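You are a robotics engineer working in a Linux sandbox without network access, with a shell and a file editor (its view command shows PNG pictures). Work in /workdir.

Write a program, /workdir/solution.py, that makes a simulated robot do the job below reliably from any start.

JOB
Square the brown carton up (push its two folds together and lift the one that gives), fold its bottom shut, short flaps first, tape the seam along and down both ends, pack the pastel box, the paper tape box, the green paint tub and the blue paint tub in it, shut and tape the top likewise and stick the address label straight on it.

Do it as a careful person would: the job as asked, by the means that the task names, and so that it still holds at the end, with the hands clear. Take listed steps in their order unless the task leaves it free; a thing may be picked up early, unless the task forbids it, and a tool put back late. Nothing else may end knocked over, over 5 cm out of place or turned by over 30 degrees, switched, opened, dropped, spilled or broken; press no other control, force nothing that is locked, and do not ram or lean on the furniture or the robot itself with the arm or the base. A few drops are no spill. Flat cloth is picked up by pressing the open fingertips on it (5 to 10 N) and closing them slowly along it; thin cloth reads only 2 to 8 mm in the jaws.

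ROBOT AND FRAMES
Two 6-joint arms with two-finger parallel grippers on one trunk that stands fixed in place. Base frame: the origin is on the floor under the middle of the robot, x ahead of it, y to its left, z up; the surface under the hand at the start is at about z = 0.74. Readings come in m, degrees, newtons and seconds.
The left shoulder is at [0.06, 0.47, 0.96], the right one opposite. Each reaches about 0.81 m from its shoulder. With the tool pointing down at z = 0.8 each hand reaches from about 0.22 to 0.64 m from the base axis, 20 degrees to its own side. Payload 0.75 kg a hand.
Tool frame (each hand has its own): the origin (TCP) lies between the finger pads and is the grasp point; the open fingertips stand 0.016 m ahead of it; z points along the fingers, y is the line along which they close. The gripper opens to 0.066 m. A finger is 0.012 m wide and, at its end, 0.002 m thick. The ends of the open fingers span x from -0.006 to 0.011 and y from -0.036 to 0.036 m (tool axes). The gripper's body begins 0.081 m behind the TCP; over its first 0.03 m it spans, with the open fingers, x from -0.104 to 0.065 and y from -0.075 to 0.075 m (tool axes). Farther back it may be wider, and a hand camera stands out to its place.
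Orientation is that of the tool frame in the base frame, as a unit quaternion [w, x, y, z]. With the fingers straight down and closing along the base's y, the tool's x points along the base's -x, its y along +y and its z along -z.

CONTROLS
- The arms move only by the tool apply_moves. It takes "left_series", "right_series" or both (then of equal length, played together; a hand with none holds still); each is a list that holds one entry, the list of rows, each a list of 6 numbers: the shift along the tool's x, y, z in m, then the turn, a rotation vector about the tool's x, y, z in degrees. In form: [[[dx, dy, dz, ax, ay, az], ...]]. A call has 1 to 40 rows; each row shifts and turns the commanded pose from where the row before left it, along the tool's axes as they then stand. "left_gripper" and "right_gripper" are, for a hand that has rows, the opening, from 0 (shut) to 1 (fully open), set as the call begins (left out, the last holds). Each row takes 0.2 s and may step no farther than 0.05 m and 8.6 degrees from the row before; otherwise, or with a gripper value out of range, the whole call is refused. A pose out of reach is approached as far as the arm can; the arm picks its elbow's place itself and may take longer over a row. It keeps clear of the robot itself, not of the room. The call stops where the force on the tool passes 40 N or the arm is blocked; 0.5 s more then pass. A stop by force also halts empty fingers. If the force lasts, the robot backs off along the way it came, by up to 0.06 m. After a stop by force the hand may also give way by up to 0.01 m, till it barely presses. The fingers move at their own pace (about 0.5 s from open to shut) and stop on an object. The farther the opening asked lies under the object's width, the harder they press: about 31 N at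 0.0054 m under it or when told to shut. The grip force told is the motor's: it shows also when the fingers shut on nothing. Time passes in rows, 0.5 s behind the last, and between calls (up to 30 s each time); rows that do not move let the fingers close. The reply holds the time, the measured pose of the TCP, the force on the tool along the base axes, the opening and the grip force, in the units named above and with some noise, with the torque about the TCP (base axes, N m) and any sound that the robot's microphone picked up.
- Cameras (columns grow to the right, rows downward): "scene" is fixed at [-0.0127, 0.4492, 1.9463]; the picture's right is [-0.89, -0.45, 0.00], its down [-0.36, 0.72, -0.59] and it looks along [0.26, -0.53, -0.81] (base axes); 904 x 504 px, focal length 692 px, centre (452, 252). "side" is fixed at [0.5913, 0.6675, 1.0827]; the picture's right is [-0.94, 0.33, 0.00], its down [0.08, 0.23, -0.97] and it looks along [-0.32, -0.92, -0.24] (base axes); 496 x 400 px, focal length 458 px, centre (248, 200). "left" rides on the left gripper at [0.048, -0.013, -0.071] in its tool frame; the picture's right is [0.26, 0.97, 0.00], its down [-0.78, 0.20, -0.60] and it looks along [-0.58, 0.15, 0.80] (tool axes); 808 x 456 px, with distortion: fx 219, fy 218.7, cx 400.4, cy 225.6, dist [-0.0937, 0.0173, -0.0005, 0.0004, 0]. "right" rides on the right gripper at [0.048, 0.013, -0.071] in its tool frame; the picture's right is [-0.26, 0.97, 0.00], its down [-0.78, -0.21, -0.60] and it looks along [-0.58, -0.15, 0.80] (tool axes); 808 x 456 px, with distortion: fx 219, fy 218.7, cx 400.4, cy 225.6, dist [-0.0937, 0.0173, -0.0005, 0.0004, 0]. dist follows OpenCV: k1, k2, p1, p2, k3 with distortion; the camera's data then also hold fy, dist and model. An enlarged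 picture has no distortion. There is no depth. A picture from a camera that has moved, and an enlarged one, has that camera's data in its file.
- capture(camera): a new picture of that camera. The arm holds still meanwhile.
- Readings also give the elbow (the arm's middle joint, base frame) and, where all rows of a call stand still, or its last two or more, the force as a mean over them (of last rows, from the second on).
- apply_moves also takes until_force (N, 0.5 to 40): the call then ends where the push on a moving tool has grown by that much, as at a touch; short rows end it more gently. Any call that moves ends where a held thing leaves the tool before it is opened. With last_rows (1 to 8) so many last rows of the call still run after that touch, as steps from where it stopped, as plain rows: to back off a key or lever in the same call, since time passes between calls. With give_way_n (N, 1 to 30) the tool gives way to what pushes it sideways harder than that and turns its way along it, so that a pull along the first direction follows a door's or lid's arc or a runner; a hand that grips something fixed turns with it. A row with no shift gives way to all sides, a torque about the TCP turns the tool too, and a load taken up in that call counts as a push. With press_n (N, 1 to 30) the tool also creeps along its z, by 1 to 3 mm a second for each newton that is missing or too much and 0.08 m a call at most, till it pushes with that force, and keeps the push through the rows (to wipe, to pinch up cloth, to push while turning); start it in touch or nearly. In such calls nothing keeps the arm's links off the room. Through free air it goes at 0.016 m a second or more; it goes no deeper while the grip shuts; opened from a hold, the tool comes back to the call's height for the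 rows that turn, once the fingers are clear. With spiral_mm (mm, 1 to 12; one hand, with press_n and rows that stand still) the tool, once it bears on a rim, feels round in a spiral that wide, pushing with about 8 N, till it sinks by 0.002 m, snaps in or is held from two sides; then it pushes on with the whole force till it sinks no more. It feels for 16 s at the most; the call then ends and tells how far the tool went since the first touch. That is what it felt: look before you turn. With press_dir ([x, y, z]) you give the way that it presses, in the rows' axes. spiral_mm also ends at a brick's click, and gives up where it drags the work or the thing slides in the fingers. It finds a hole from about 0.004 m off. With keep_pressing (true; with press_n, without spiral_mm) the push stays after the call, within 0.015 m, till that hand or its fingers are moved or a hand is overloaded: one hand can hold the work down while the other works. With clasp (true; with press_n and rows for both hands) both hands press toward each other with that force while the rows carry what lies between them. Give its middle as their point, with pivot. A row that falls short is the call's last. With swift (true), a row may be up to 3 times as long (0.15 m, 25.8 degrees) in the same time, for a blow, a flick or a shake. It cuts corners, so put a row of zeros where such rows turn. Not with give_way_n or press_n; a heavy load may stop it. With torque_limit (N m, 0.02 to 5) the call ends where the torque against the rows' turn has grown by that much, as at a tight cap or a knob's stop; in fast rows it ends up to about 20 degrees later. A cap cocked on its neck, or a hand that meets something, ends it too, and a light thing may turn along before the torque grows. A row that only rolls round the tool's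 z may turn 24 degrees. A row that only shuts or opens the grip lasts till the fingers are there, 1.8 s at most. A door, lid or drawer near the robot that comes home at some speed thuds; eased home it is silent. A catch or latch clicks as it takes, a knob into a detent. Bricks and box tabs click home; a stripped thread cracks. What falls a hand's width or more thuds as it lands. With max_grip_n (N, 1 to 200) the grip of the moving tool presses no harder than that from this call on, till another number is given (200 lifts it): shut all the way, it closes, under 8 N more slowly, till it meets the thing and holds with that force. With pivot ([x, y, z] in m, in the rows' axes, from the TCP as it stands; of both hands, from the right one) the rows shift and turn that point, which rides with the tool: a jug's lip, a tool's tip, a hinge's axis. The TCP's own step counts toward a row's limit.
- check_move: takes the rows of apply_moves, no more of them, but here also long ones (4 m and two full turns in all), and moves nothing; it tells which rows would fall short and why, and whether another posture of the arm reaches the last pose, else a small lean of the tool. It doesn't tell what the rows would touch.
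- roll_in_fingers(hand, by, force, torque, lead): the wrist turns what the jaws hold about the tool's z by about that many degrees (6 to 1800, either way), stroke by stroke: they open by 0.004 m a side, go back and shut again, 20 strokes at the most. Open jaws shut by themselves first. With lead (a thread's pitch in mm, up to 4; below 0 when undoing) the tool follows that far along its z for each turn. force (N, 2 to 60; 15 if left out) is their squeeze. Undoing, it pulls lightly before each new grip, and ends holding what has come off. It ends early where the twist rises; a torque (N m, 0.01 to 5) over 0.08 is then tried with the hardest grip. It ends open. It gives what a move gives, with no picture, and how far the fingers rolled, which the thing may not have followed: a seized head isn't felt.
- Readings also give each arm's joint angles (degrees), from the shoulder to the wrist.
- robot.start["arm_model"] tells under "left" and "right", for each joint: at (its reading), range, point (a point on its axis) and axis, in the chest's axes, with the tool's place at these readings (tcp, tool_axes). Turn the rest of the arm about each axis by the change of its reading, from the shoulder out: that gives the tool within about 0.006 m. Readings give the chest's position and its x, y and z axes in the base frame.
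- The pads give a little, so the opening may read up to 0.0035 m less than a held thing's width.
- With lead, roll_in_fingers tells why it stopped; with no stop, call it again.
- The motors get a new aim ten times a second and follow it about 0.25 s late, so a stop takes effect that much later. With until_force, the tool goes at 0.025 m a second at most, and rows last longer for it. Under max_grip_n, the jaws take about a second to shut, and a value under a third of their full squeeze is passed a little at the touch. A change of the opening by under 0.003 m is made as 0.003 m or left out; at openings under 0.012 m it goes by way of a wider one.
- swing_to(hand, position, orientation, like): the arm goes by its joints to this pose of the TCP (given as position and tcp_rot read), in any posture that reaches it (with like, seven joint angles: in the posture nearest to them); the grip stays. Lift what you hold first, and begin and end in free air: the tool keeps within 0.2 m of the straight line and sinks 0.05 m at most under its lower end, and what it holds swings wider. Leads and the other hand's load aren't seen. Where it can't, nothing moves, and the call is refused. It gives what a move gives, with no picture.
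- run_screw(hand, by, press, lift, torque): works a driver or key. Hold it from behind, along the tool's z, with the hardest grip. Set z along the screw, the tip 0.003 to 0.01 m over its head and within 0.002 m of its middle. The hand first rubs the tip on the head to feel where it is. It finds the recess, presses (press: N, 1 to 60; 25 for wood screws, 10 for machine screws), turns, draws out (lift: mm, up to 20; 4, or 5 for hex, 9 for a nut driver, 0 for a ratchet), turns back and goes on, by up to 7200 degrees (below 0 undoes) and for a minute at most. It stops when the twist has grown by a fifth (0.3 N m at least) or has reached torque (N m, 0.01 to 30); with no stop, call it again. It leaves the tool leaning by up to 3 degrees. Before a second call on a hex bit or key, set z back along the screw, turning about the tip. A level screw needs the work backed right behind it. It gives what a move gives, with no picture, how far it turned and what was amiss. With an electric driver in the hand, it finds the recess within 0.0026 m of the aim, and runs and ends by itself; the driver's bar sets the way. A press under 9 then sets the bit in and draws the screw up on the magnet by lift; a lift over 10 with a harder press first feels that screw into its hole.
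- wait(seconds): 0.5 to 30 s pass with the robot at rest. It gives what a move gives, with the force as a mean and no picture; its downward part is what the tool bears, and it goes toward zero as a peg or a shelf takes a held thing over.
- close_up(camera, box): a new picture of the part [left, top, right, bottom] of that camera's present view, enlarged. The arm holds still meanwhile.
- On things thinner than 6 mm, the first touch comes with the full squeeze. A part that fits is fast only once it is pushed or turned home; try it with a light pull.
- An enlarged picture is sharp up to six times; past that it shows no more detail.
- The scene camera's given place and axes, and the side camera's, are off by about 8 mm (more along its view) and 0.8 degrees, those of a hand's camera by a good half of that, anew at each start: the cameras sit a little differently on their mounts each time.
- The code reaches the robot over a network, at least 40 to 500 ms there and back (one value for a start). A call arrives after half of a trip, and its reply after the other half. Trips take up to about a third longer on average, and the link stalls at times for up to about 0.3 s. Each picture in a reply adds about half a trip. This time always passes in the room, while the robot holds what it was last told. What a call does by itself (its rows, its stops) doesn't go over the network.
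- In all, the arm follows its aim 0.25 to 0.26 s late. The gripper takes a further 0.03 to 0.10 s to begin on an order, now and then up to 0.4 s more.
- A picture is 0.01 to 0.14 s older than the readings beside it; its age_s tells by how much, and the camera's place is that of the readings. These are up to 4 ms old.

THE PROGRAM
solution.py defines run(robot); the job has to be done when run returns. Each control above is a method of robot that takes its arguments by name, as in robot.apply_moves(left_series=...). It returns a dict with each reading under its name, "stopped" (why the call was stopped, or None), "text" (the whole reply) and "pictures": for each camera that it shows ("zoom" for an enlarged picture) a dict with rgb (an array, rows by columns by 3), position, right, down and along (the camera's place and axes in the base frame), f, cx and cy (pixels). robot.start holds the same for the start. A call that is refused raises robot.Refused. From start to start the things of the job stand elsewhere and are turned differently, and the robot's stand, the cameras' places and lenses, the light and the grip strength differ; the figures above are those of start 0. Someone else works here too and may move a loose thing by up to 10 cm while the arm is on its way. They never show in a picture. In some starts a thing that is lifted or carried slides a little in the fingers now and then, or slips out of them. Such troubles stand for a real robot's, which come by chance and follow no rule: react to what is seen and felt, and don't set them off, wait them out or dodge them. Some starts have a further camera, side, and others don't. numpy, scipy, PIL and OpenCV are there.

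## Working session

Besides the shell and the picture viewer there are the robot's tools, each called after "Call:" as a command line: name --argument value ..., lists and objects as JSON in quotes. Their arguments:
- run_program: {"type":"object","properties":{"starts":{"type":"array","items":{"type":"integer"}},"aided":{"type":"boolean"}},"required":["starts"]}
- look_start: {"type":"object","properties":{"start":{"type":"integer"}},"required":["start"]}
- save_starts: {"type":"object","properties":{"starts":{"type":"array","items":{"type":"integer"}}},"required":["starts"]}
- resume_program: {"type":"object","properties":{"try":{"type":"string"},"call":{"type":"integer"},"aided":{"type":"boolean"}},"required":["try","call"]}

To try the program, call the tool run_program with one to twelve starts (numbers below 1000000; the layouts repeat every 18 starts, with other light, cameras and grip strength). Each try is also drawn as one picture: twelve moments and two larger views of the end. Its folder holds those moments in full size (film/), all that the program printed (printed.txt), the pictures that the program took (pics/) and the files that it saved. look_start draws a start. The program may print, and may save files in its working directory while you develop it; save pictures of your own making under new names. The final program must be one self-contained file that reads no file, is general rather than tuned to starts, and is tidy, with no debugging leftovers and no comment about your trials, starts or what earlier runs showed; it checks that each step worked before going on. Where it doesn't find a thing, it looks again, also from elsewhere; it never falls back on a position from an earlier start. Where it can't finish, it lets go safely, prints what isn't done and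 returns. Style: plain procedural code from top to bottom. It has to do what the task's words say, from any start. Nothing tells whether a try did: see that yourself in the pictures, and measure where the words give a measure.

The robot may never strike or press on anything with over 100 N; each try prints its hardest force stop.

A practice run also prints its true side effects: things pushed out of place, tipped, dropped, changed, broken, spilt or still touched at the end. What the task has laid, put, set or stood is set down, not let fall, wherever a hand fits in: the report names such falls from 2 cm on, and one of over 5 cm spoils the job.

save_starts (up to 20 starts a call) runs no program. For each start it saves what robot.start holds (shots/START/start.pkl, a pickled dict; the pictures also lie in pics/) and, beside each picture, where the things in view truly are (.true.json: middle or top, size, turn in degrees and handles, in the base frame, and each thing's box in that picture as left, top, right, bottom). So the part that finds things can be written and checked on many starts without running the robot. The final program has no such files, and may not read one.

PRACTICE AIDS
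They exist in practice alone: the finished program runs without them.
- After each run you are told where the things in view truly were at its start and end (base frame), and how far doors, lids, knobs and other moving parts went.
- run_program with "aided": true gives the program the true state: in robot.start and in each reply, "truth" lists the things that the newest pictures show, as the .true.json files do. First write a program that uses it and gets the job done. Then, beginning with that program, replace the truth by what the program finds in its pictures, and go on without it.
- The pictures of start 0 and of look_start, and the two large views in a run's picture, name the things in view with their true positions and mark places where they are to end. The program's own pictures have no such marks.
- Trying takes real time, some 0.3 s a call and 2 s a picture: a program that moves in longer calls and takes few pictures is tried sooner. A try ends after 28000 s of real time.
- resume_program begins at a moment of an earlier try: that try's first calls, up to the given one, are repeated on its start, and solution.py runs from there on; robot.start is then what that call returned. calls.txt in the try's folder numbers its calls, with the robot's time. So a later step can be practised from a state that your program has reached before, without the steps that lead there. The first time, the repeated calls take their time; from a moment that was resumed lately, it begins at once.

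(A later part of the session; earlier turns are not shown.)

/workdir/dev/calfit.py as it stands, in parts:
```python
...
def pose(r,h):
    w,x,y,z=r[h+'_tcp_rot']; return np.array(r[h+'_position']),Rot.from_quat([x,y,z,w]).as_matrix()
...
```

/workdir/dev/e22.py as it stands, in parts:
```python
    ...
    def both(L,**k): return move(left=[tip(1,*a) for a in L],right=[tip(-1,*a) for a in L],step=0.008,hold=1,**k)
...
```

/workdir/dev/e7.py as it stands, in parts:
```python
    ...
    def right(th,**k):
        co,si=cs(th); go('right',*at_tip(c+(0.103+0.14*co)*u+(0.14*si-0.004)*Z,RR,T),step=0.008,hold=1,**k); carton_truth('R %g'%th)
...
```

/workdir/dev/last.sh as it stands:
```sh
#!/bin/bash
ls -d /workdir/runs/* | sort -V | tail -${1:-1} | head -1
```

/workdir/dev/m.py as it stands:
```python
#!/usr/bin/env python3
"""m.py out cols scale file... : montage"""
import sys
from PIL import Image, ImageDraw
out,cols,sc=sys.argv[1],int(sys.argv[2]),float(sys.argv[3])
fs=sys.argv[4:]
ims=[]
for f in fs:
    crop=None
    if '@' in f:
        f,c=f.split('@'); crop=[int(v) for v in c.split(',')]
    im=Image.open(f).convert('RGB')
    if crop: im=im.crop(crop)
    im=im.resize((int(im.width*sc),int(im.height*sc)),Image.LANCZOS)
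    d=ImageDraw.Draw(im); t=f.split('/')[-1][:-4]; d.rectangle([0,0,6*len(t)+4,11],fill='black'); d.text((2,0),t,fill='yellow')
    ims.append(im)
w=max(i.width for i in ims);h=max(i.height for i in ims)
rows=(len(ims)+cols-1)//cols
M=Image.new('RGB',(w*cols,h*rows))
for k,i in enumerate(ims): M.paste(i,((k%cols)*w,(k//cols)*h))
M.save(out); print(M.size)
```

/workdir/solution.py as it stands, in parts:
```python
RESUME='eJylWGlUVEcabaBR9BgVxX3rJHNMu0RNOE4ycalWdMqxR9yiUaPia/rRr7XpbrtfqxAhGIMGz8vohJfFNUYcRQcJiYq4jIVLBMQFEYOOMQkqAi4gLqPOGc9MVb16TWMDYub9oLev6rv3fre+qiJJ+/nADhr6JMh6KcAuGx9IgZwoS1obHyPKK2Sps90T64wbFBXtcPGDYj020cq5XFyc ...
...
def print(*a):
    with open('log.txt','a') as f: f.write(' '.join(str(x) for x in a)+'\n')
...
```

View /workdir/pics/a.png

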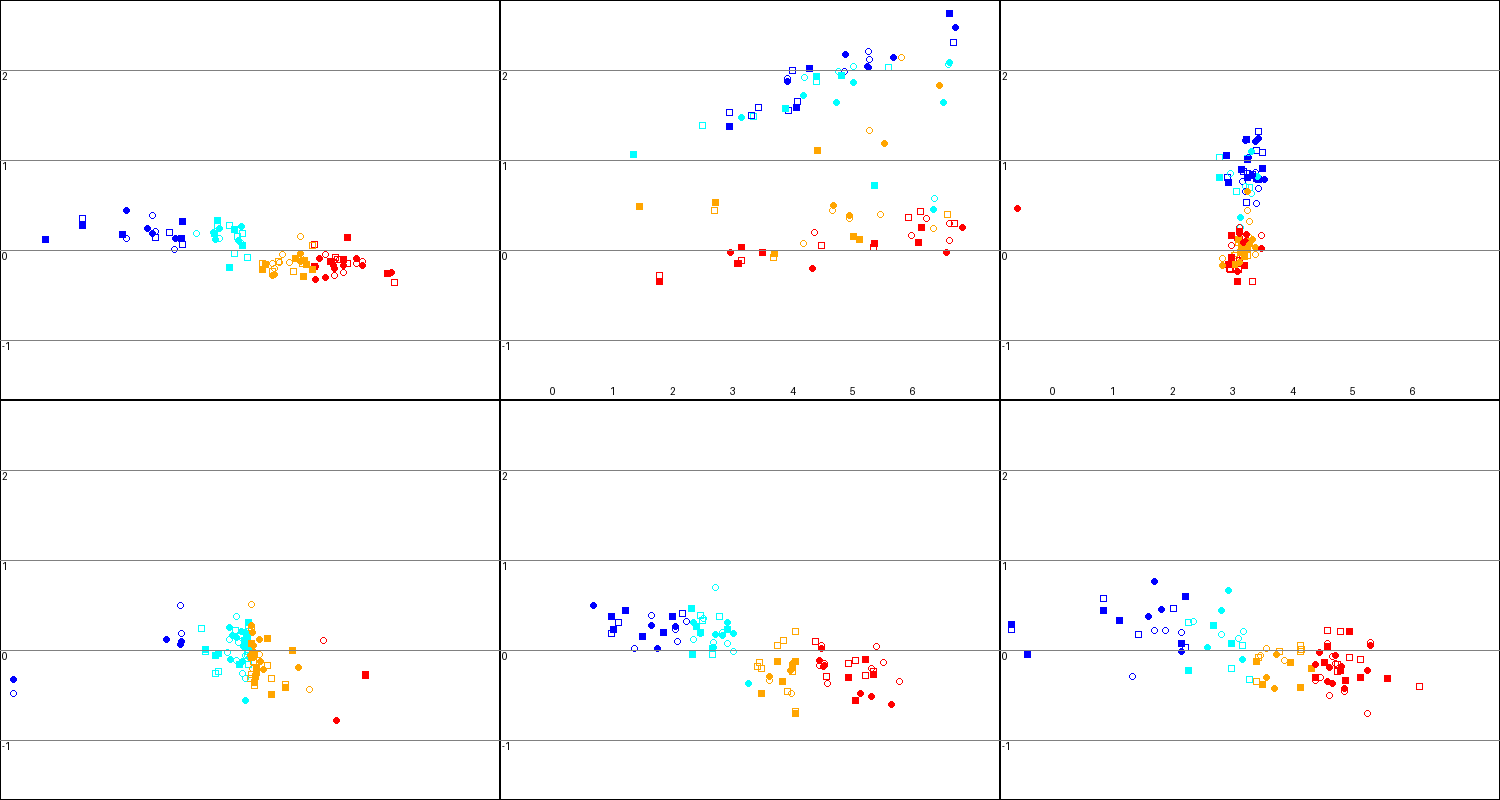

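```bash
mkdir -p /workdir/src; cd /workdir; cat > src/a_motion.py <<'E'
import numpy as np
import cv2
from scipy.ndimage import map_coordinates
from scipy.optimize import least_squares
from scipy.spatial.transform import Rotation

HANDS = ('left', 'right')
X, Y, Z = np.eye(3)
TABLE = 0.74
OPEN = 0.066
TIP = np.array([0.002, 0.0, 0.016])
LIMITS = np.array([[-175, 175], [-104, 70], [2, 178], [-175, 175], [-105, 126], [-175, 175]], float)
WRIST_TO_TOOL = np.array([[0, 0, 1], [0, 1, 0], [-1, 0, 0.0]])
S = {}


class Failed(Exception):
    """A step could not be done."""


# ---------------------------------------------------------------- geometry

def V(*a):
    return np.array(a, float)


def cs(deg):
    return np.cos(np.radians(deg)), np.sin(np.radians(deg))


def wrap(deg, period=360):
    return (deg + period / 2) % period - period / 2


def rot(axis, deg):
    c, s = cs(deg)
    x, y, z = axis
    return c * np.eye(3) + s * np.array([[0, -z, y], [z, 0, -x], [-y, x, 0]]) + (1 - c) * np.outer(axis, axis)


def turn_of(R):
    return np.degrees(Rotation.from_matrix(R).as_rotvec())


def turned(vector):
    return Rotation.from_rotvec(np.radians(vector)).as_matrix()


def heading(d):
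    return np.degrees(np.arctan2(d[1], d[0]))


def axes(yaw):
    c, s = cs(yaw)
    return V(c, s, 0), V(-s, c, 0)


def aim(yaw=0, pitch=0, roll=0):
    """Tool axes: the fingers rise by pitch from straight down toward yaw, then roll about themselves."""
    return rot(Z, yaw) @ rot(Y, -pitch) @ np.diag([-1.0, 1, -1]) @ rot(Z, roll)


def put(point, R, part=TIP):
    """The tool pose that brings a part of the hand (tool axes) to a point."""
    return point - R @ part, R


# -------------------------------------------------------------- kinematics

def shoulder(h):
    return V(0.06, 0.47 if h == 'left' else -0.47, 0.96)


def chain(h, q):
    """Elbow, wrist, TCP and tool axes at these joint angles."""
    s = -1 if h == 'left' else 1
    R = rot(Z, s * q[0]) @ rot(Y, q[1])
    elbow = shoulder(h) + R @ V(0.06, 0, 0.3)
    R = R @ rot(Y, q[2] - 90)
    wrist = elbow + 0.3 * R[:, 0]
    R = R @ rot(X, s * q[3]) @ rot(Y, q[4]) @ rot(X, s * q[5])
    return elbow, wrist, wrist + 0.2 * R[:, 0], R @ WRIST_TO_TOOL


def fk(h, q):
    return chain(h, q)[2:]


def ik(h, p, R, bend=1):
    """Joint angles for a pose, the wrist bent down (1) or up (-1); None where the arm can't take it."""
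    s = -1 if h == 'left' else 1
    w = p - 0.2 * R[:, 2] - shoulder(h)
    a, b, d = np.hypot(0.06, 0.3), 0.3, np.linalg.norm(w)
    if not 0.05 < d < a + b - 0.003:
        return None
    rise = np.degrees(np.arcsin(w[2] / d) + np.arccos((a * a + d * d - b * b) / (2 * a * d)))
    q2 = np.degrees(np.arctan2(0.3, 0.06)) - rise
    q3 = 270 - np.degrees(np.arccos((a * a + b * b - d * d) / (2 * a * b))) - rise - q2
    M = (rot(Z, heading(w)) @ rot(Y, q2 + q3 - 90)).T @ R @ WRIST_TO_TOOL.T
    q4 = np.degrees(np.arctan2(bend * M[1, 0], -bend * M[2, 0]))
    q6 = np.degrees(np.arctan2(bend * M[0, 1], bend * M[0, 2]))
    q = V(s * heading(w), q2, q3, s * q4, bend * np.degrees(np.arccos(np.clip(M[0, 0], -1, 1))), s * q6)
    read = q - S['offset', h]
    return q if (read > LIMITS[:, 0] + 1).all() and (read < LIMITS[:, 1] - 1).all() else None


def play(h, q):
    """Middle and half width of the band in which friction lets each joint rest off its command."""
    elbow, wrist, tcp, R = chain(h, q)
    out = axes(heading(wrist - shoulder(h)))[0]
    parts = [(0.75, (elbow + wrist) / 2), (0.75, wrist + 0.085 * R[:, 2]), (S['load', h], tcp)]
    g3 = 9.81 * sum(m * (p - elbow) @ out for m, p in parts)
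    g2 = 9.81 * sum(m * (p - shoulder(h)) @ out for m, p in parts + [(0.4, elbow)])
    middle = V(0, 0.18 + 0.18 * g2, 0.175 * g3 - 0.07, 0, 0, 0)
    half = V(0.18, 0.58 + 0.08 * abs(g2), 0.23 + 0.075 * abs(g3), 0.2, 0.25, 0.25)
    return middle + S['trim', h], half


# ------------------------------------------------------------------ motion

def take(reply):
    """Keep the readings of a reply, with the joints' offsets put right."""
    for h in HANDS:
        if h + '_position' in reply:
            q = np.delete(np.array(reply[h + '_joint angles'], float), 2)
            p, R = fk(h, q + S['offset', h])
            S['read', h] = q
            S['at', h] = p + reply[h + '_position'] - fk(h, q)[0], R
            S['gap', h] = reply[h + '_finger_gap']
            S['force', h] = np.array(reply.get(h + '_mean force', reply[h + '_wrist_force']))
    for line in reply.get('text', '').split('\n'):
        if line.startswith('heard:'):
            S['heard'] += line[6:].replace(',', ' ').split()
    return reply


def call(name, **args):
    return take(getattr(S['robot'], name)(**args))


def wait(seconds):
    while seconds > 0:
        call('wait', seconds=float(np.clip(seconds, 0.5, 30)))
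        seconds -= 30


def joints(h):
    return S['read', h] + S['offset', h]


def goal(h):
    return fk(h, S['goal', h])


def swing_joints(h, q):
    """An absolute move by the joints; it also makes the controller's command known again."""
    order = q - S['offset', h] - play(h, q)[0]
    p, R = fk(h, order)
    x, y, z, w = Rotation.from_matrix(R).as_quat()
    reply = call('swing_to', hand=h, position=p.tolist(), orientation=[w, x, y, z], like=np.insert(order, 2, 0).tolist())
    S['goal', h], S['order', h] = q, order
    if reply['stopped']:
        S['goal', h], S['order', h] = joints(h), S['read', h]
    return reply


def relax(*hands):
    """Command the hands to where they are."""
    for h in hands:
        swing_joints(h, joints(h))


def send(orders, grip={}, **options):
    """Play lists of commanded joint angles, equally long, for one hand or both."""
    poses = {h: [fk(h, q) for q in [S['order', h]] + o] for h, o in orders.items()}
    rows = {h: [] for h in orders}
    for k in range(len(next(iter(orders.values())))):
        steps = {h: (p[k], p[k + 1][0] - p[k][0], turn_of(p[k][1].T @ p[k + 1][1])) for h, p in poses.items()}
        n = int(max(max(np.linalg.norm(d) / 0.049, np.linalg.norm(t) / 8.5) for _, d, t in steps.values())) + 1
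        for h, ((_, R), d, t) in steps.items():
            rows[h] += [np.r_[(R @ turned(t * i / n)).T @ d / n, t / n].tolist() for i in range(n)]
    count = len(next(iter(rows.values())))
    size = -(-count // -(-count // 40))
    for first in range(0, count, size):
        args = {h + '_series': [r[first:first + size]] for h, r in rows.items()}
        args.update({h + '_gripper': float(np.clip(g / OPEN, 0, 1)) for h, g in grip.items()})
        reply = call('apply_moves', **args, **options)
        if not reply['stopped'] and 'out of reach' in reply['text']:
            reply['stopped'] = 'out of reach'
        if reply['stopped']:
            wait(0.5)
            relax(*(HANDS if 'now the measured one' in reply['text'] else orders))
            return reply['stopped']
    for h, o in orders.items():
        S['order', h] = o[-1]
    return None


def drive(paths, grip={}, hold=0, **options):
    """Follow lists of true joint angles, taking up the friction on the way and letting go of it at the end."""
    orders = {}
    for h, path in paths.items():
        last, side, orders[h] = S['goal', h], np.zeros(6), []
        for q in path:
            middle, half = play(h, q)
            side = np.where(np.abs(q - last) > 0.01, np.sign(q - last), side)
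            orders[h].append(q - S['offset', h] - middle + side * half)
            last = q
        orders[h] += [orders[h][-1]] * 2 + [last - S['offset', h] - middle] * (1 + hold)
        S['goal', h] = last
    return send(orders, grip, **options)


def move(ways, step=0.03, turn=6, **options):
    """Take one hand or both along straight lines through poses (point, axes); None keeps either."""
    ways = {h: w if isinstance(w, list) else [w] for h, w in ways.items()}
    paths = {h: [] for h in ways}
    now = {h: goal(h) for h in ways}
    for k in range(max(map(len, ways.values()))):
        legs = {}
        for h, way in ways.items():
            p, R = way[min(k, len(way) - 1)]
            p, R = now[h][0] if p is None else p, now[h][1] if R is None else R
            legs[h] = now[h], p - now[h][0], turn_of(now[h][1].T @ R)
            now[h] = p, R
        n = int(max(max(np.linalg.norm(d) / step, np.linalg.norm(t) / turn) for _, d, t in legs.values()) - 1e-6) + 1
        for h, ((p, R), d, t) in legs.items():
            for i in range(1, n + 1):
                q = ik(h, p + d * i / n, R @ turned(t * i / n), np.sign(S['goal', h][4]))
                if q is None or np.abs(q - (paths[h] or [S['goal', h]])[-1]).max() > 60:
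                    raise Failed('the %s arm has no way to %s' % (h, np.round(p + d, 3)))
                paths[h].append(q)
    return drive(paths, **options)


def go(h, *way, grip=None, **options):
    return move({h: list(way) or [(None, None)]}, grip={} if grip is None else {h: grip}, **options)


def shift(h, d, **options):
    return go(h, (goal(h)[0] + d, None), **options)


def lag(h):
    """How far the hand is from where it was sent."""
    return S['at', h][0] - goal(h)[0]


def settle(*hands, within=0.0015):
    """In free air, correct what the friction model has missed."""
    for _ in range(4):
        off = [h for h in hands if np.linalg.norm(lag(h)) > within]
        if not off:
            return
        paths = {h: [S['goal', h]] for h in off}
        for h in off:
            S['trim', h] = np.clip(S['trim', h] + 0.5 * (joints(h) - S['goal', h]), -1.5, 1.5)
            S['goal', h] = joints(h)
        drive(paths)


def swing(h, pose, bend=1, grip=None):
    """Go to a pose by the joints."""
    q, start = ik(h, *pose, bend), S['goal', h]
    if q is None:
        raise Failed('the %s arm cannot reach %s' % (h, np.round(pose[0], 3)))
    if q[4] * start[4] <= 0:
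        stopped = swing_joints(h, q)['stopped']
        return stopped or (None if grip is None else go(h, grip=grip))
    line = [fk(h, start + (q - start) * t) for t in np.linspace(0, 1, 9)]
    far = sum(np.linalg.norm(b[0] - a[0]) for a, b in zip(line, line[1:]))
    n = int(max(far / 0.04, np.abs(q - start).max() / 7)) + 1
    return drive({h: [start + (q - start) * (i + 1) / n for i in range(n)]}, {} if grip is None else {h: grip})


def begin(robot):
    S.clear()
    S.update(robot=robot, heard=[])
    for h in HANDS:
        S['offset', h], S['trim', h], S['load', h], S['mount', h] = np.zeros(6), np.zeros(6), 0.0, np.zeros(6)
    take(robot.start)
    for h in HANDS:
        S['goal', h] = S['order', h] = S['read', h]
E
cat > dev/dbg.py <<'E'

# ---- development only
import pickle,base64,zlib,builtins,time
def log(*a):
    with open('log.txt','a') as f: f.write(' '.join(str(x) for x in a)+'\n')
def ints(v): return ','.join('%d'%round(x) for x in v)
_call=call; _begin=begin; _send=send
def call(name,**k):
    r=_call(name,**k); S['n']=S.get('n',0)+1; S['t']=r.get('time_s',S.get('t',0))
    if r.get('truth'):
        S['truth']={t['name']:t for t in r['truth']}
    ex=[l[:110] for l in r['text'].split('\n') if l.startswith('heard') or 'out of reach' in l or 'would meet' in l]
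    if r.get('stopped') or ex: log('%4d >>'%S['n'],name,(r.get('stopped') or '')[:100],*ex)
    return r
def begin(robot):
    if RESUME:
        S.update(pickle.loads(zlib.decompress(base64.b64decode(RESUME)))); S['robot']=robot
        if ('order','left') in S: return
        old=dict(S); _begin(robot); S.update({k:old[k] for k in old if k in('n','truth','boxyaw') or k[0]=='cam'})
        S['offset','left']=V(-1.2,-0.2,-0.2,2.6,1.8,-4.2); S['offset','right']=V(-0.9,0.5,-0.3,2.3,0.3,-3.0)
        wait(0.5); relax(*HANDS); return
    _begin(robot); S['n']=0
    S['truth']={t['name']:t for t in robot.start.get('truth',[])}
    for c in ('scene','side'):
        if c in robot.start['pictures']: S['cam',c]={k:v for k,v in robot.start['pictures'][c].items() if k!='rgb'}
def show(tag='',hs=HANDS):
    for h in ([hs] if isinstance(hs,str) else hs):
        log('%4d %s %s %s lag %s F %s g %.1f q %s'%(S['n'],tag,h[0],ints(S['at',h][0]*1000),ints(lag(h)*1000),ints(S['force',h]),S['gap',h]*1000,ints(joints(h))))
def mark(name):
    pickle.dump({k:v for k,v in S.items() if k!='robot'},open('ck_%s.pkl'%name,'wb')); log('MARK',name,S['n'],'t %d'%S.get('t',0))
def _project(pic,P):
    d=np.array(P)-pic['position']; return pic['f']*(d@pic['right'])/(d@pic['along'])+pic['cx'],pic['f']*(d@pic['down'])/(d@pic['along'])+pic['cy']
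def peek(cam,P=None,size=0.3):
    if P is None: return call('capture',camera=cam)
    c=S['cam',cam]; u,v=_project(c,P); d=np.linalg.norm(np.array(P)-c['position']); s=c['f']*size/d/2
    H,W=int(c['cy']*2),int(c['cx']*2); sx=s*W/H
    return call('close_up',camera=cam,box=[int(max(0,u-sx)),int(max(0,v-s)),int(min(W,u+sx)),int(min(H,v+s))])
def now(n): return S['truth'].get('brown carton '+n,{}).get('now')
def true_shear():
    for n in ('left wall','right wall'):
        if now(n) is not None: return now(n)
    return 180-now('back wall') if now('back wall') is not None else -1
def true_box():
    T=S['truth']; g=lambda n:V(*T['brown carton'+n]['centre']) if 'brown carton'+n in T else None
    yaw=T['brown carton']['yaw'] if 'brown carton' in T else S.get('boxyaw',0); S['boxyaw']=yaw
    l,r,f,b=g(' left wall'),g(' right wall'),g(''),g(' back wall')
    if l is not None and r is not None: return (l+r)/2,heading(r-l)
    if f is not None and b is not None: return (f+b)/2,yaw
    return None,yaw
def tell(tag=''):
    if not S.get('truth'): return
    c,yaw=true_box(); T=S['truth']; o=[]
    for e,m in (('bottom','B'),('top','T')):
        o.append(m+' '+' '.join('%s%s'%(s[0],'?' if now(s+' '+e+' flap') is None else '%d'%round(now(s+' '+e+' flap'))) for s in ('left','right','front','back')))
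    log('       B',tag,'?' if c is None else ints(c*1000),'yaw %.0f'%yaw,'tilt',T.get('brown carton',{}).get('tilt'),'lw %.1f'%true_shear(),'|',' | '.join(o))
def tell_of(*keys):
    for n,t in S.get('truth',{}).items():
        if any(k in n for k in keys) and 'centre' in t: log('       T',n,ints(V(*t['centre'])*1000),'yaw',t.get('yaw'),'tilt',t.get('tilt'),t.get('foot_top_z'))
E
cat > dev/mk.py <<'E'
#!/usr/bin/env python3
"""mk.py exp [run ck]: solution.py = src/*.py + dev/dbg.py + dev/exp.py"""
import sys,pickle,base64,zlib,glob
res=None
if len(sys.argv)>2:
    run=glob.glob('/workdir/runs/%s*'%(sys.argv[2] if '_' in sys.argv[2] else sys.argv[2].zfill(3)+'_'))[0]
    raw=open(run+'/ck_%s.pkl'%sys.argv[3],'rb').read(); res=base64.b64encode(zlib.compress(raw)).decode()
    print('resume try',run.split('/')[-1],'call',pickle.loads(raw)['n'])
src='RESUME=%r\n'%res+'\n\n'.join(open(f).read() for f in sorted(glob.glob('/workdir/src/*.py')))+open('/workdir/dev/dbg.py').read()+open('/workdir/dev/%s.py'%sys.argv[1]).read()
compile(src,'s','exec')
open('/workdir/solution.py','w').write(src)
E
cat > dev/kin1.py <<'E'
import glob
for _f in sorted(glob.glob('/workdir/src/*.py')): exec(compile(open(_f).read(),_f,'exec'))
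for _h in HANDS: S['offset',_h],S['trim',_h],S['load',_h],S['mount',_h]=np.zeros(6),np.zeros(6),0.0,np.zeros(6)
np.set_printoptions(suppress=True,linewidth=200)
def ints(v): return 'None' if v is None else ','.join('%d'%round(x) for x in v)
E
cat > dev/plan2.py <<'E'
from kin1 import *
rng=np.random.default_rng(0)
for h in HANDS:
  for b in (1,-1):
    q=V(30,10,100,40,60*b,-70); assert np.allclose(ik(h,*fk(h,q),b),q)
ROLLER=V(0.1415,-0.051,0.0); GRIP=V(-0.055,-0.015,0.0)
def gun_R(dyaw,beta):
    d=axes(dyaw)[0]; c,s=cs(beta); x=-d*c-Z*s; y=-d*s+Z*c; return np.c_[x,y,np.cross(x,y)]
def tool_for(roller,G,gam=45): return roller+G@(GRIP-ROLLER), G@aim(0,gam,180)
def path(c,yaw,top,b0=120,b1=25,b2=55):
    u=axes(yaw)[0]; W=[(0.116,-0.05,b0),(0.116,0.012,b0),(0.085,0.012,85),(0.0,0.012,75),(-0.1,0.012,55),(-0.116,0.0,b1),(-0.116,-0.075,b1),(-0.116,-0.075,b2)]
    return [tool_for(V(c[0],c[1],top)+w[0]*u+w[1]*Z,gun_R(yaw+180,w[2])) for a,b in zip(W,W[1:]) for w in np.linspace(a,b,6)]
for c in ((0.33,-0.1),(0.33,-0.15),(0.35,-0.12)):
    for yaw in (0,-15,-25,-35):
        s='%s %4d'%(c,yaw)
        for top in (0.9133,0.843):
            Q=[ik('right',*p) for p in path(c,yaw,top)]
            if any(q is None for q in Q): s+=' | none'.ljust(46); continue
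            Q=np.array(Q); s+=' | q3 %3d..%3d q4 %4d..%4d q5>%2d q6 %4d..%4d'%(Q[:,2].min(),Q[:,2].max(),Q[:,3].min(),Q[:,3].max(),np.abs(Q[:,4]).min(),Q[:,5].min(),Q[:,5].max())
            u,v=axes(yaw); s+=' H '+ints(ik('left',*put(V(*c,top)-0.025*v,aim(yaw-90,65))))
        print(s)
for g in (((.437,-.494),4),((.40,-.6),19),((.47,-.48),10)):
    for gam in (0,10,25):
        G=rot(Z,g[1]); print(g,gam,[ints(ik('right',V(*g[0],.769+dz)+G@GRIP,G@aim(0,gam,180))) for dz in (0,0.2)])
E
cd dev; python3 plan2.py
```

```text
(0.33, -0.1)    0 | none                                        | none                                       
(0.33, -0.1)  -15 | none                                        | q3  41..126 q4  -85..  52 q5>26 q6  -62..  71 H 52,50,75,88,46,-116
(0.33, -0.1)  -25 | q3  55..107 q4  -76..  53 q5>42 q6  -50..  53 H 51,47,65,73,59,-102 | q3  66..114 q4  -78..  55 q5>29 q6  -60..  65 H 51,54,66,78,57,-111
(0.33, -0.1)  -35 | q3  71.. 98 q4  -72..  55 q5>44 q6  -52..  50 H 50,54,52,69,70,-99 | q3  75..110 q4  -73..  59 q5>30 q6  -63..  62 H 50,61,53,71,68,-106
(0.33, -0.15)    0 | none                                        | none                                       
(0.33, -0.15)  -15 | q3  29..129 q4  -80..  53 q5>40 q6  -59..  64 H 55,51,58,73,46,-93 | q3  48..136 q4  -84..  52 q5>26 q6  -69..  77 H 55,58,59,81,44,-103
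(0.33, -0.15)  -25 | q3  58..118 q4  -76..  53 q5>42 q6  -55..  58 H 54,57,45,68,59,-90 | q3  70..125 q4  -78..  55 q5>28 q6  -64..  71 H 54,64,46,73,56,-98
(0.33, -0.15)  -35 | q3  77..106 q4  -72..  54 q5>43 q6  -56..  55 H None | q3  86..118 q4  -73..  58 q5>30 q6  -67..  68 H None
(0.35, -0.12)    0 | none                                        | none                                       
(0.35, -0.12)  -15 | none                                        | q3  29..130 q4  -88..  52 q5>25 q6  -65..  74 H 52,55,65,82,47,-108
(0.35, -0.12)  -25 | q3  47..112 q4  -78..  52 q5>42 q6  -50..  55 H 50,54,52,70,61,-95 | q3  60..119 q4  -80..  54 q5>28 q6  -59..  67 H 50,61,53,74,58,-103
(0.35, -0.12)  -35 | q3  69..100 q4  -73..  54 q5>43 q6  -52..  51 H 49,64,32,66,75,-89 | q3  79..111 q4  -75..  58 q5>30 q6  -62..  64 H None
((0.437, -0.494), 4) 0 ['-8,21,126,0,33,168', '-8,-4,112,0,72,168']
((0.437, -0.494), 4) 10 ['-9,17,134,7,19,161', '-9,-10,119,3,61,166']
((0.437, -0.494), 4) 25 ['-12,16,144,122,8,44', '-12,-18,130,9,44,159']
((0.4, -0.6), 19) 0 ['-29,22,124,0,34,132', '-29,-2,110,0,72,132']
((0.4, -0.6), 19) 10 ['-34,20,129,18,26,111', '-34,-6,115,9,65,124']
((0.4, -0.6), 19) 25 ['-42,20,135,62,25,62', '-42,-10,122,26,57,107']
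((0.47, -0.48), 10) 0 ['-5,24,118,0,37,165', '-5,3,105,0,73,165']
((0.47, -0.48), 10) 10 ['-7,21,126,7,23,156', '-7,-3,112,3,62,162']
((0.47, -0.48), 10) 25 ['-10,19,136,85,8,77', '-10,-11,123,12,44,153']
```

```bash
cd /workdir; cat > dev/f1.py <<'E'
ROLLER=V(0.1415,-0.051,0.0); GRIP=V(-0.055,-0.015,0.0)
def gun_R(dyaw,beta):
    d=axes(dyaw)[0]; c,s=cs(beta); x=-d*c-Z*s; y=-d*s+Z*c; return np.c_[x,y,np.cross(x,y)]
def tool_for(roller,G,gam=45): return roller+G@(GRIP-ROLLER), G@aim(0,gam,180)
def run(robot):
    begin(robot); show('start')
    c,yaw=true_box()
    def pinch(c,yaw,dz=0): return (c-0.072*axes(yaw)[1]+(0.09+dz)*Z,aim(yaw,0,180))
    go('right',pinch(c,yaw,0.05),grip=0.04); show('over','right'); settle('right'); show('settled','right')
    go('right',pinch(c,yaw),step=0.015); show('down','right'); go('right',grip=0,hold=2); tell('pinched')
    c1=V(0.33,-0.10,c[2]); go('right',pinch(c1,-25),step=0.01,turn=3); show('turned','right'); tell()
    go('right',grip=0.04,hold=1); shift('right',0.08*Z); tell('free')
    c,yaw=true_box(); u,v=axes(yaw); LOW=V(0.010,0,0.016)
    R={1:aim(yaw-90,65),-1:aim(yaw+90,55)}; du={1:-0.025,-1:0.045}
    def tip(s,ph,r,dz=0):
        co,si=cs(ph); return put(c+du[s]*u+0.0505*Z+s*v*(0.0718-r*si+0.002*co)+(r*co+0.002*si+dz)*Z,R[s],LOW)
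    shift('right',-0.1*v+0.03*Z,grip=0)
    swing('right',(tip(-1,-15,0.055)[0]-0.05*v+0.04*Z,R[-1])); swing('left',(tip(1,-15,0.055)[0]+0.05*v+0.06*Z,R[1]),grip=OPEN); show('swung')
    move(dict(left=tip(1,-15,0.055),right=tip(-1,-15,0.055))); show('near'); settle(*HANDS); show('settled')
    rad=lambda a:0.055-0.012*min(max(a,0),90)/90
    for L in ((0,15,30),(45,60),(75,90),(95,)):
        move(dict(left=[tip(1,a,rad(a)) for a in L],right=[tip(-1,a,rad(a)) for a in L]),step=0.008); tell('fold %d'%L[-1])
    show('folded'); wait(10); show('waited'); tell()
    go('left',tip(1,90,0.05,0.005),tip(1,90,0.097,0.005),tip(1,90,0.097,-0.005),step=0.006); tell('crossed'); show('crossed')
    shift('right',0.06*Z,step=0.01); shift('right',-0.12*v+0.08*Z); tell('one hand'); peek('scene'); peek('left')
    mark('a')
    G=rot(Z,4); g=V(.437,-.494,.769); p,Rg=g+G@GRIP-0.002*Z,G@aim(0,10,180)
    swing('right',(p+0.2*Z,Rg),grip=0.05); go('right',(p-0.045*Rg[:,2],Rg)); show('pre','right'); settle('right'); go('right',(p,Rg),step=0.015); show('at','right')
    go('right',grip=0,hold=2); tell_of('gun')
    S['load','right']=0.3
    go('right',(p+0.2*Z,Rg),step=0.015); show('lifted','right'); tell_of('gun'); peek('scene'); peek('right')
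    mark('b')
    for be in (120,90):
        P=c+0.15*u+0.1*Z
        if be==120: swing('right',tool_for(P-0.12*v,gun_R(yaw+180,100)))
        go('right',tool_for(P,gun_R(yaw+180,be))); show('be %d'%be,'right'); settle('right'); show('settled','right'); peek('side',P+0.1*Z,0.4); tell_of('gun')
        p,Rt=S['at','right']; t=S['truth'].get('blue tape gun')
        if t: log('centre in tool',ints(Rt.T@(V(*t['centre'])-p)*1000),'model',ints(aim(0,45,180).T@-GRIP*1000),'trim',S['trim','right'].round(2))
    tell(); mark('c')
E
python3 dev/mk.py f1 40 a
```

```text
resume try 040_start7 call 143
```

Call:
resume_program --try "040_start7" --call 143 --aided true

```text
start 7: the program crashed; ended at 451 s after 36 calls; force stops 1, the hardest at 40 N; side effects: kit carton back bottom is still touched; kit carton front bottom is still touched; kit gun is still touched; kit paint blue is still touched; kit pastels is still touched; picture: runs/050_start7/film.png
truly, at the start (base frame, m): brown carton middle [0.351, -0.136, 0.742], turned -66.0 degrees; pastel box middle [0.305, 0.077, 0.75], turned -4.0 degrees; brown carton inside top [0.311, -0.154, 0.813], turned -66.0 degrees; paper tape box middle [0.4, 0.196, 0.755], turned -26.0 degrees; green paint tub middle [0.51, -0.047, 0.76], turned -75.0 degrees; blue paint tub middle [0.429, 0.042, 0.76], turned 22.0 degrees; address label middle [0.535, 0.093, 0.815], turned -66.0 degrees; brown carton back wall middle [0.407, -0.264, 0.751], turned to 178.0 degrees (shut 90.0, open 0.0); brown carton back top flap middle [0.486, -0.23, 0.751], turned to 0.0 degrees (shut 90.0, open 0.0); brown carton back bottom flap middle [0.328, -0.299, 0.751], turned to 0.0 degrees (shut 90.0, open 0.0);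 brown carton front top flap middle [0.431, -0.102, 0.742], turned to 0.0 degrees (shut 90.0, open 0.0); brown carton left wall middle [0.339, -0.108, 0.748], turned to 2.0 degrees (shut 90.0, open 0.0); brown carton front bottom flap middle [0.272, -0.17, 0.742], turned to 0.0 degrees (shut 90.0, open 0.0); brown carton left top flap middle [0.415, -0.076, 0.748], turned to 0.0 degrees (shut 90.0, open 0.0); blue tape gun middle [0.437, -0.494, 0.769], turned 4.0 degrees; brown carton left bottom flap middle [0.264, -0.141, 0.748], turned to 0.0 degrees (shut 90.0, open 0.0)
truly, at the end (base frame, m): brown carton middle [0.304, -0.177, 0.861], turned -18.0 degrees; pastel box middle [0.066, 0.208, 0.843], turned -91.0 degrees; brown carton inside top [0.325, -0.108, 0.906], turned -18.0 degrees; paper tape box middle [0.4, 0.196, 0.755], turned -26.0 degrees; green paint tub middle [0.51, -0.047, 0.76], turned -75.0 degrees; blue paint tub middle [0.068, 0.115, 0.853], turned -19.0 degrees; address label middle [0.535, 0.093, 0.815], turned -66.0 degrees; brown carton front bottom flap middle [0.314, -0.143, 0.915], turned to 84.8 degrees (shut 90.0, open 0.0); brown carton back bottom flap middle [0.343, -0.076, 0.916], turned to 83.1 degrees (shut 90.0, open 0.0); brown carton left bottom flap middle [0.264, -0.091, 0.901], turned to 101.1 degrees (shut 90.0, open 0.0); blue tape gun middle [0.481, -0.309, 1.082], turned 128.0 degrees; brown carton right bottom flap middle [0.392, -0.128, 0.902], turned to 99.2 degrees (shut 90.0, open 0.0); brown carton left wall middle [0.231, -0.078, 0.861], turned to 87.2 degrees (shut 90.0, open 0.0); brown carton back wall middle [0.353, -0.042, 0.861], turned to 92.8 degrees (shut 90.0, open 0.0); brown carton right wall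 middle [0.426, -0.14, 0.861], turned to 87.2 degrees (shut 90.0, open 0.0); brown carton left top flap middle [0.231, -0.078, 0.779], turned to 0.0 degrees (shut 90.0, open 0.0)
truly, parts that move: brown carton back wall turns from 90 (shut) to 0 (open) degrees: 178 at the start, 45 to 178 on the way, 92.8 at the end; brown carton back top flap turns from 90 (shut) to 0 (open) degrees: 0 at the start, -2 to 1.6 on the way, 0.2 at the end; brown carton back bottom flap turns from 90 (shut) to 0 (open) degrees: 0 at the start, 0 to 85.3 on the way, 83.1 at the end; brown carton front top flap turns from 90 (shut) to 0 (open) degrees: 0 at the start, -0.5 to 4.6 on the way, 4.3 at the end; brown carton left wall turns from 90 (shut) to 0 (open) degrees: 2 at the start, 2 to 135 on the way, 87.2 at the end; brown carton front bottom flap turns from 90 (shut) to 0 (open) degrees: 0 at the start, -1.3 to 87.2 on the way, 84.8 at the end; brown carton left top flap turns from 90 (shut) to 0 (open) degrees: 0 at the start, 0 to 0 on the way, 0 at the end; brown carton left bottom flap turns from 90 (shut) to 0 (open) degrees: 0 at the start, -0.1 to 166.2 on the way, 101.1 at the end
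Traceback (most recent call last):
  File "solution.py", line 378, in run
    go('right',tool_for(P,gun_R(yaw+180,be))); show('be %d'%be,'right'); settle('right'); show('settled','right'); peek('side',P+0.1*Z,0.4); tell_of('gun')
    ~~^^^^^^^^^^^^^^^^^^^^^^^^^^^^^^^^^^^^^^^
  File "solution.py", line 238, in go
    return move({h: list(way) or [(None, None)]}, grip={} if grip is None else {h: grip}, **options)
  File "solution.py", line 232, in move
    raise Failed('the %s arm has no way to %s' % (h, np.round(p + d, 3)))
<run_path>.Failed: the right arm has no way to [ 0.584 -0.22   1.113]
```

```bash
cd /workdir; d=$(dev/last.sh); cat $d/log.txt | cut -c1-160; tail -5 $d/printed.txt; python3 dev/m.py pics/a.png 3 0.6 $(ls $d/pics/*.png | tail -6)
```

```text
 146 start l 340,142,1051 lag 0,0,1 F -4,3,-3 g 50.2 q 41,5,88,19,75,37
 146 start r 346,-176,1019 lag 0,0,1 F -2,-4,-4 g 40.3 q 45,11,83,2,87,-125
 147 over r 343,-176,1003 lag 1,1,2 F 2,2,0 g 40.3 q 46,10,88,0,81,-123
 148 settled r 342,-177,1001 lag 0,0,0 F 0,2,0 g 40.3 q 46,10,89,0,82,-122
 149 down r 341,-177,951 lag -1,0,0 F 0,-1,-1 g 40.3 q 46,12,96,0,73,-122
       B pinched 356,-108,861 yaw -12 tilt 90 lw 87.2 | B l101 r99 f-1 b0 | T l0 r? f0 b?
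 151 turned r 300,-165,951 lag 0,0,0 F -4,-3,0 g 2.3 q 52,8,100,0,71,-103
       B  330,-102,861 yaw -25 tilt 90 lw 87.2 | B l101 r99 f-1 b0 | T l0 r? f0 b?
       B free 330,-102,861 yaw -25 tilt 90 lw 87.2 | B l101 r99 f-1 b0 | T l0 r? f0 b?
 156 swung l 371,43,1040 lag 0,0,0 F -6,3,-4 g 66.1 q 34,25,81,68,75,-101
 156 swung r 310,-254,1022 lag 0,-1,0 F -2,0,-2 g 0.0 q 20,-27,140,62,40,-85
 157 near l 348,-1,980 lag -1,1,0 F -8,4,-3 g 66.1 q 40,30,84,71,67,-107
 157 near r 331,-208,981 lag 0,-1,-1 F 0,0,-2 g 0.0 q 29,-14,138,78,29,-99
 161 settled l 350,-2,982 lag 1,0,2 F 6,-4,-1 g 66.1 q 40,31,83,72,67,-107
 161 settled r 331,-208,981 lag 0,-1,0 F 0,1,0 g 0.0 q 29,-14,138,78,29,-99
       B fold 30 330,-104,861 yaw -19 tilt 90 lw 87.2 | B l101 r99 f25 b21 | T l? r? f0 b1
       B fold 60 330,-106,861 yaw -18 tilt 90 lw 87.2 | B l101 r99 f52 b42 | T l? r? f2 b-1
       B fold 90 329,-108,861 yaw -18 tilt 90 lw 87.3 | B l101 r99 f79 b68 | T l? r? f3 b-2
       B fold 95 329,-107,861 yaw -18 tilt 90 lw 87.3 | B l101 r99 f86 b78 | T l? r? f3 b-2
 165 folded l 328,-57,936 lag 4,0,11 F -5,7,3 g 66.1 q 46,38,80,77,60,-111
 165 folded r 357,-150,932 lag 1,4,4 F 3,2,1 g 0.0 q 37,3,132,106,24,-125
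 166 waited l 328,-57,937 lag 4,-1,12 F -3,5,4 g 66.1 q 46,38,80,77,60,-111
 166 waited r 357,-151,932 lag 1,3,4 F 2,1,1 g 0.0 q 37,3,133,106,24,-125
       B  329,-107,861 yaw -18 tilt 90 lw 87.3 | B l101 r99 f87 b77 | T l? r? f3 b-2
       B crossed 328,-110,861 yaw -17 tilt 90 lw 87.2 | B l101 r99 f87 b85 | T l? r0 f5 b?
 167 crossed l 303,-105,932 lag 2,0,8 F -4,5,3 g 66.1 q 52,43,72,76,56,-105
 167 crossed r 357,-151,931 lag 1,3,4 F 3,0,0 g 0.0 q 37,3,133,106,24,-125
       B one hand 328,-109,861 yaw -18 tilt 90 lw 87.2 | B l101 r99 f87 b85 | T l0 r? f4 b?
MARK a 171 t 425
 173 pre r 376,-514,811 lag 1,0,0 F 1,-1,-3 g 49.8 q -9,9,134,4,28,163
 174 at r 381,-510,765 lag -2,2,-2 F 2,1,-2 g 49.8 q -8,18,134,7,19,161
       T blue tape gun 438,-491,769 yaw 3.0 tilt 0 [0.74, 0.798]
 176 lifted r 380,-513,967 lag -3,0,0 F 0,0,-3 g 21.7 q -9,-10,120,2,61,166
       T blue tape gun 431,-493,933 yaw 4.0 tilt 40 [0.813, 1.054]
MARK b 178 t 443
  File "solution.py", line 238, in go
    return move({h: list(way) or [(None, None)]}, grip={} if grip is None else {h: grip}, **options)
  File "solution.py", line 232, in move
    raise Failed('the %s arm has no way to %s' % (h, np.round(p + d, 3)))
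<run_path>.Failed: the right arm has no way to [ 0.584 -0.22   1.113]
(1626, 604)
```

```bash
cd /workdir
d=$(dev/last.sh); python3 dev/m.py pics/a.png 2 0.8 $(ls $d/pics/*.png | tail -4)
```

```text
(1446, 806)
```

View /workdir/pics/a.png

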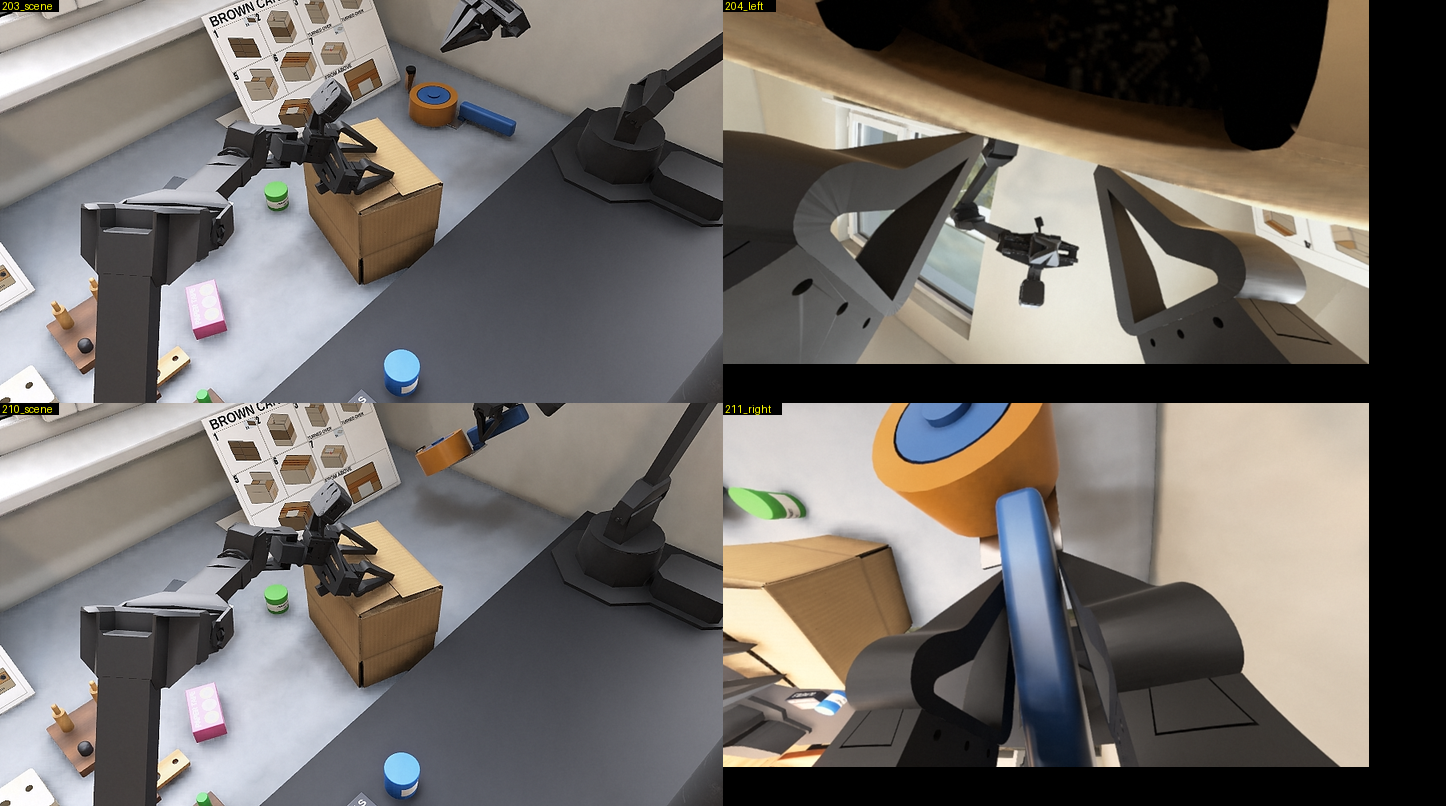

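```bash
cd /workdir; cat > dev/f2.py <<'E'
ROLLER=V(0.1415,-0.051,0.0); GRIP=V(-0.055,-0.015,0.0)
def gun_R(dyaw,beta):
    d=axes(dyaw)[0]; c,s=cs(beta); x=-d*c-Z*s; y=-d*s+Z*c; return np.c_[x,y,np.cross(x,y)]
def tool_for(roller,G,gam=50): return roller+G@(GRIP-ROLLER), G@aim(0,gam,180)
def inhand():
    p,Rt=S['at','right']; t=S['truth'].get('blue tape gun')
    if t: log('       gun in tool',ints(Rt.T@(V(*t['centre'])-p)*1000),'tilt',t['tilt'],t['foot_top_z'])
def run(robot):
    begin(robot); inhand(); log('model',ints(aim(0,50,180).T@-GRIP*1000))
    c,yaw=true_box(); u,v=axes(yaw); LOW=V(0.010,0,0.016); top=c+0.0523*Z
    RH=aim(yaw-90,52)
    for d in (0.004,0.010,0.016):
        go('left',put(top-0.02*u-0.022*v-d*Z,RH,LOW),step=0.005,turn=3,hold=3); show('hold %g'%d,'left'); log((joints('left')-S['goal','left']).round(2)); tell()
    c,yaw=true_box(); u,v=axes(yaw); top=c+0.0523*Z
    def at(pu,pz,be,pv=0): return tool_for(top+pu*u+pv*v+pz*Z,gun_R(yaw+180,be))
    def to(*W,**k):
        S['heard']=[]; go('right',*[at(*w) for w in W],step=0.005,turn=2,**k); show('to %d %d %d'%(W[-1][0]*1000,W[-1][1]*1000,W[-1][2]),'right')
    swing('right',at(0.13,0.05,100,-0.13)); go('right',at(0.135,0.03,105)); show('','right'); settle('right'); inhand(); log(S['trim','right'].round(2))
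    peek('side',top+0.12*u+0.02*Z,0.2); peek('right'); peek('scene',top+0.12*u+0.02*Z,0.2)
    to((0.13,-0.045,110)); settle('right'); inhand()
    mark('a')
    for pu in (0.118,0.112,0.106,0.100):
        to((pu,-0.045,110))
        if S['heard'] or S['gap','right']>0.022: break
    inhand(); tell()
    to((pu,-0.025,110)); to((pu,-0.005,110)); peek('side',top+0.1*u,0.15)
    to((pu,0.006,108),(pu-0.006,0.010,104)); peek('side',top+0.1*u,0.15)
    to((0.085,0.006,90)); to((0.05,0.006,82)); peek('side',top+0.08*u,0.15); peek('scene',top+0.05*u,0.25); tell(); inhand()
    mark('b')
    go('left',put(top-0.02*u-0.022*v+0.003*Z,RH,LOW),put(top-0.02*u+0.055*v+0.003*Z,RH,LOW),put(top-0.02*u+0.055*v-0.014*Z,RH,LOW),step=0.008); show('side','left'); tell()
    to((0.0,0.006,76)); to((-0.05,0.006,66)); to((-0.095,0.006,50)); peek('side',top-0.08*u,0.15); inhand(); tell()
    mark('c')
    to((-0.106,0.004,40),(-0.110,-0.002,30)); peek('side',top-0.1*u,0.15)
    to((-0.110,-0.03,25)); to((-0.110,-0.07,25)); peek('side',top-0.1*u-0.03*Z,0.2); tell()
    mark('d')
    for be in (35,42,48,54,60):
        to((-0.110,-0.07,be))
        if 'snap' in S['heard']: break
    peek('side',top-0.1*u-0.03*Z,0.2); tell()
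    to((-0.15,-0.06,50)); peek('side',top-0.1*u-0.03*Z,0.2); peek('scene',c,0.3)
    mark('e')
E
python3 dev/mk.py f2 50 b
```

```text
resume try 050_start7 call 178
```

Call:
resume_program --try "050_start7" --call 178 --aided true

```text
start 7: the program ran to its end; ended at 534 s after 43 calls; force stops 0; side effects: kit carton front bottom is still touched; kit gun is still touched; kit paint blue is still touched; kit pastels is still touched; kit carton back bottom is still touched; picture: runs/051_start7/film.png
truly, at the start (base frame, m): brown carton middle [0.351, -0.136, 0.742], turned -66.0 degrees; pastel box middle [0.305, 0.077, 0.75], turned -4.0 degrees; brown carton inside top [0.311, -0.154, 0.813], turned -66.0 degrees; paper tape box middle [0.4, 0.196, 0.755], turned -26.0 degrees; green paint tub middle [0.51, -0.047, 0.76], turned -75.0 degrees; blue paint tub middle [0.429, 0.042, 0.76], turned 22.0 degrees; address label middle [0.535, 0.093, 0.815], turned -66.0 degrees; brown carton back wall middle [0.407, -0.264, 0.751], turned to 178.0 degrees (shut 90.0, open 0.0); brown carton back top flap middle [0.486, -0.23, 0.751], turned to 0.0 degrees (shut 90.0, open 0.0); brown carton back bottom flap middle [0.328, -0.299, 0.751], turned to 0.0 degrees (shut 90.0, open 0.0); brown carton front top flap middle [0.431, -0.102, 0.742], turned to 0.0 degrees (shut 90.0, open 0.0); brown carton left wall middle [0.339, -0.108, 0.748], turned to 2.0 degrees (shut 90.0, open 0.0); brown carton front bottom flap middle [0.272, -0.17, 0.742], turned to 0.0 degrees (shut 90.0, open 0.0); brown carton left top flap middle [0.415, -0.076, 0.748], turned to 0.0 degrees (shut 90.0, open 0.0); blue tape gun middle [0.437, -0.494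, 0.769], turned 4.0 degrees; brown carton left bottom flap middle [0.264, -0.141, 0.748], turned to 0.0 degrees (shut 90.0, open 0.0)
truly, at the end (base frame, m): brown carton middle [0.29, -0.073, 0.861], turned -24.0 degrees; pastel box middle [0.065, 0.208, 0.843], turned -91.0 degrees; brown carton inside top [0.32, -0.007, 0.906], turned -24.0 degrees; paper tape box middle [0.4, 0.196, 0.755], turned -26.0 degrees; green paint tub middle [0.51, -0.047, 0.76], turned -75.0 degrees; blue paint tub middle [0.067, 0.115, 0.853], turned -19.0 degrees; address label middle [0.535, 0.093, 0.815], turned -66.0 degrees; brown carton front bottom flap middle [0.305, -0.04, 0.914], turned to 86.6 degrees (shut 90.0, open 0.0); brown carton right bottom flap middle [0.384, -0.035, 0.902], turned to 99.1 degrees (shut 90.0, open 0.0); brown carton back bottom flap middle [0.341, 0.025, 0.923], turned to 70.8 degrees (shut 90.0, open 0.0); blue tape gun middle [0.136, -0.067, 0.987], turned -19.0 degrees; brown carton left bottom flap middle [0.261, 0.017, 0.901], turned to 101.0 degrees (shut 90.0, open 0.0); brown carton right wall middle [0.415, -0.051, 0.861], turned to 87.2 degrees (shut 90.0, open 0.0); brown carton back wall middle [0.355, 0.055, 0.861], turned to 92.8 degrees (shut 90.0, open 0.0); brown carton left wall middle [0.23, 0.033, 0.861], turned to 87.2 degrees (shut 90.0, open 0.0); brown carton front top flap middle [0.289, -0.075, 0.775], turned to -2.3 degrees (shut 90.0, open 0.0)
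truly, parts that move: brown carton back wall turns from 90 (shut) to 0 (open) degrees: 178 at the start, 90.7 to 178 on the way, 92.8 at the end; brown carton back top flap turns from 90 (shut) to 0 (open) degrees: 0 at the start, -2 to 0.9 on the way, -1.7 at the end; brown carton back bottom flap turns from 90 (shut) to 0 (open) degrees: 0 at the start, 0 to 85.3 on the way, 70.8 at the end; brown carton front top flap turns from 90 (shut) to 0 (open) degrees: 0 at the start, -2.3 to 4.6 on the way, -2.3 at the end; brown carton left wall turns from 90 (shut) to 0 (open) degrees: 2 at the start, 2 to 89.3 on the way, 87.2 at the end; brown carton front bottom flap turns from 90 (shut) to 0 (open) degrees: 0 at the start, -1.3 to 90.6 on the way, 86.6 at the end; brown carton left top flap turns from 90 (shut) to 0 (open) degrees: 0 at the start, 0 to 0 on the way, 0 at the end; brown carton left bottom flap turns from 90 (shut) to 0 (open) degrees: 0 at the start, 0 to 101.2 on the way, 101 at the end
```

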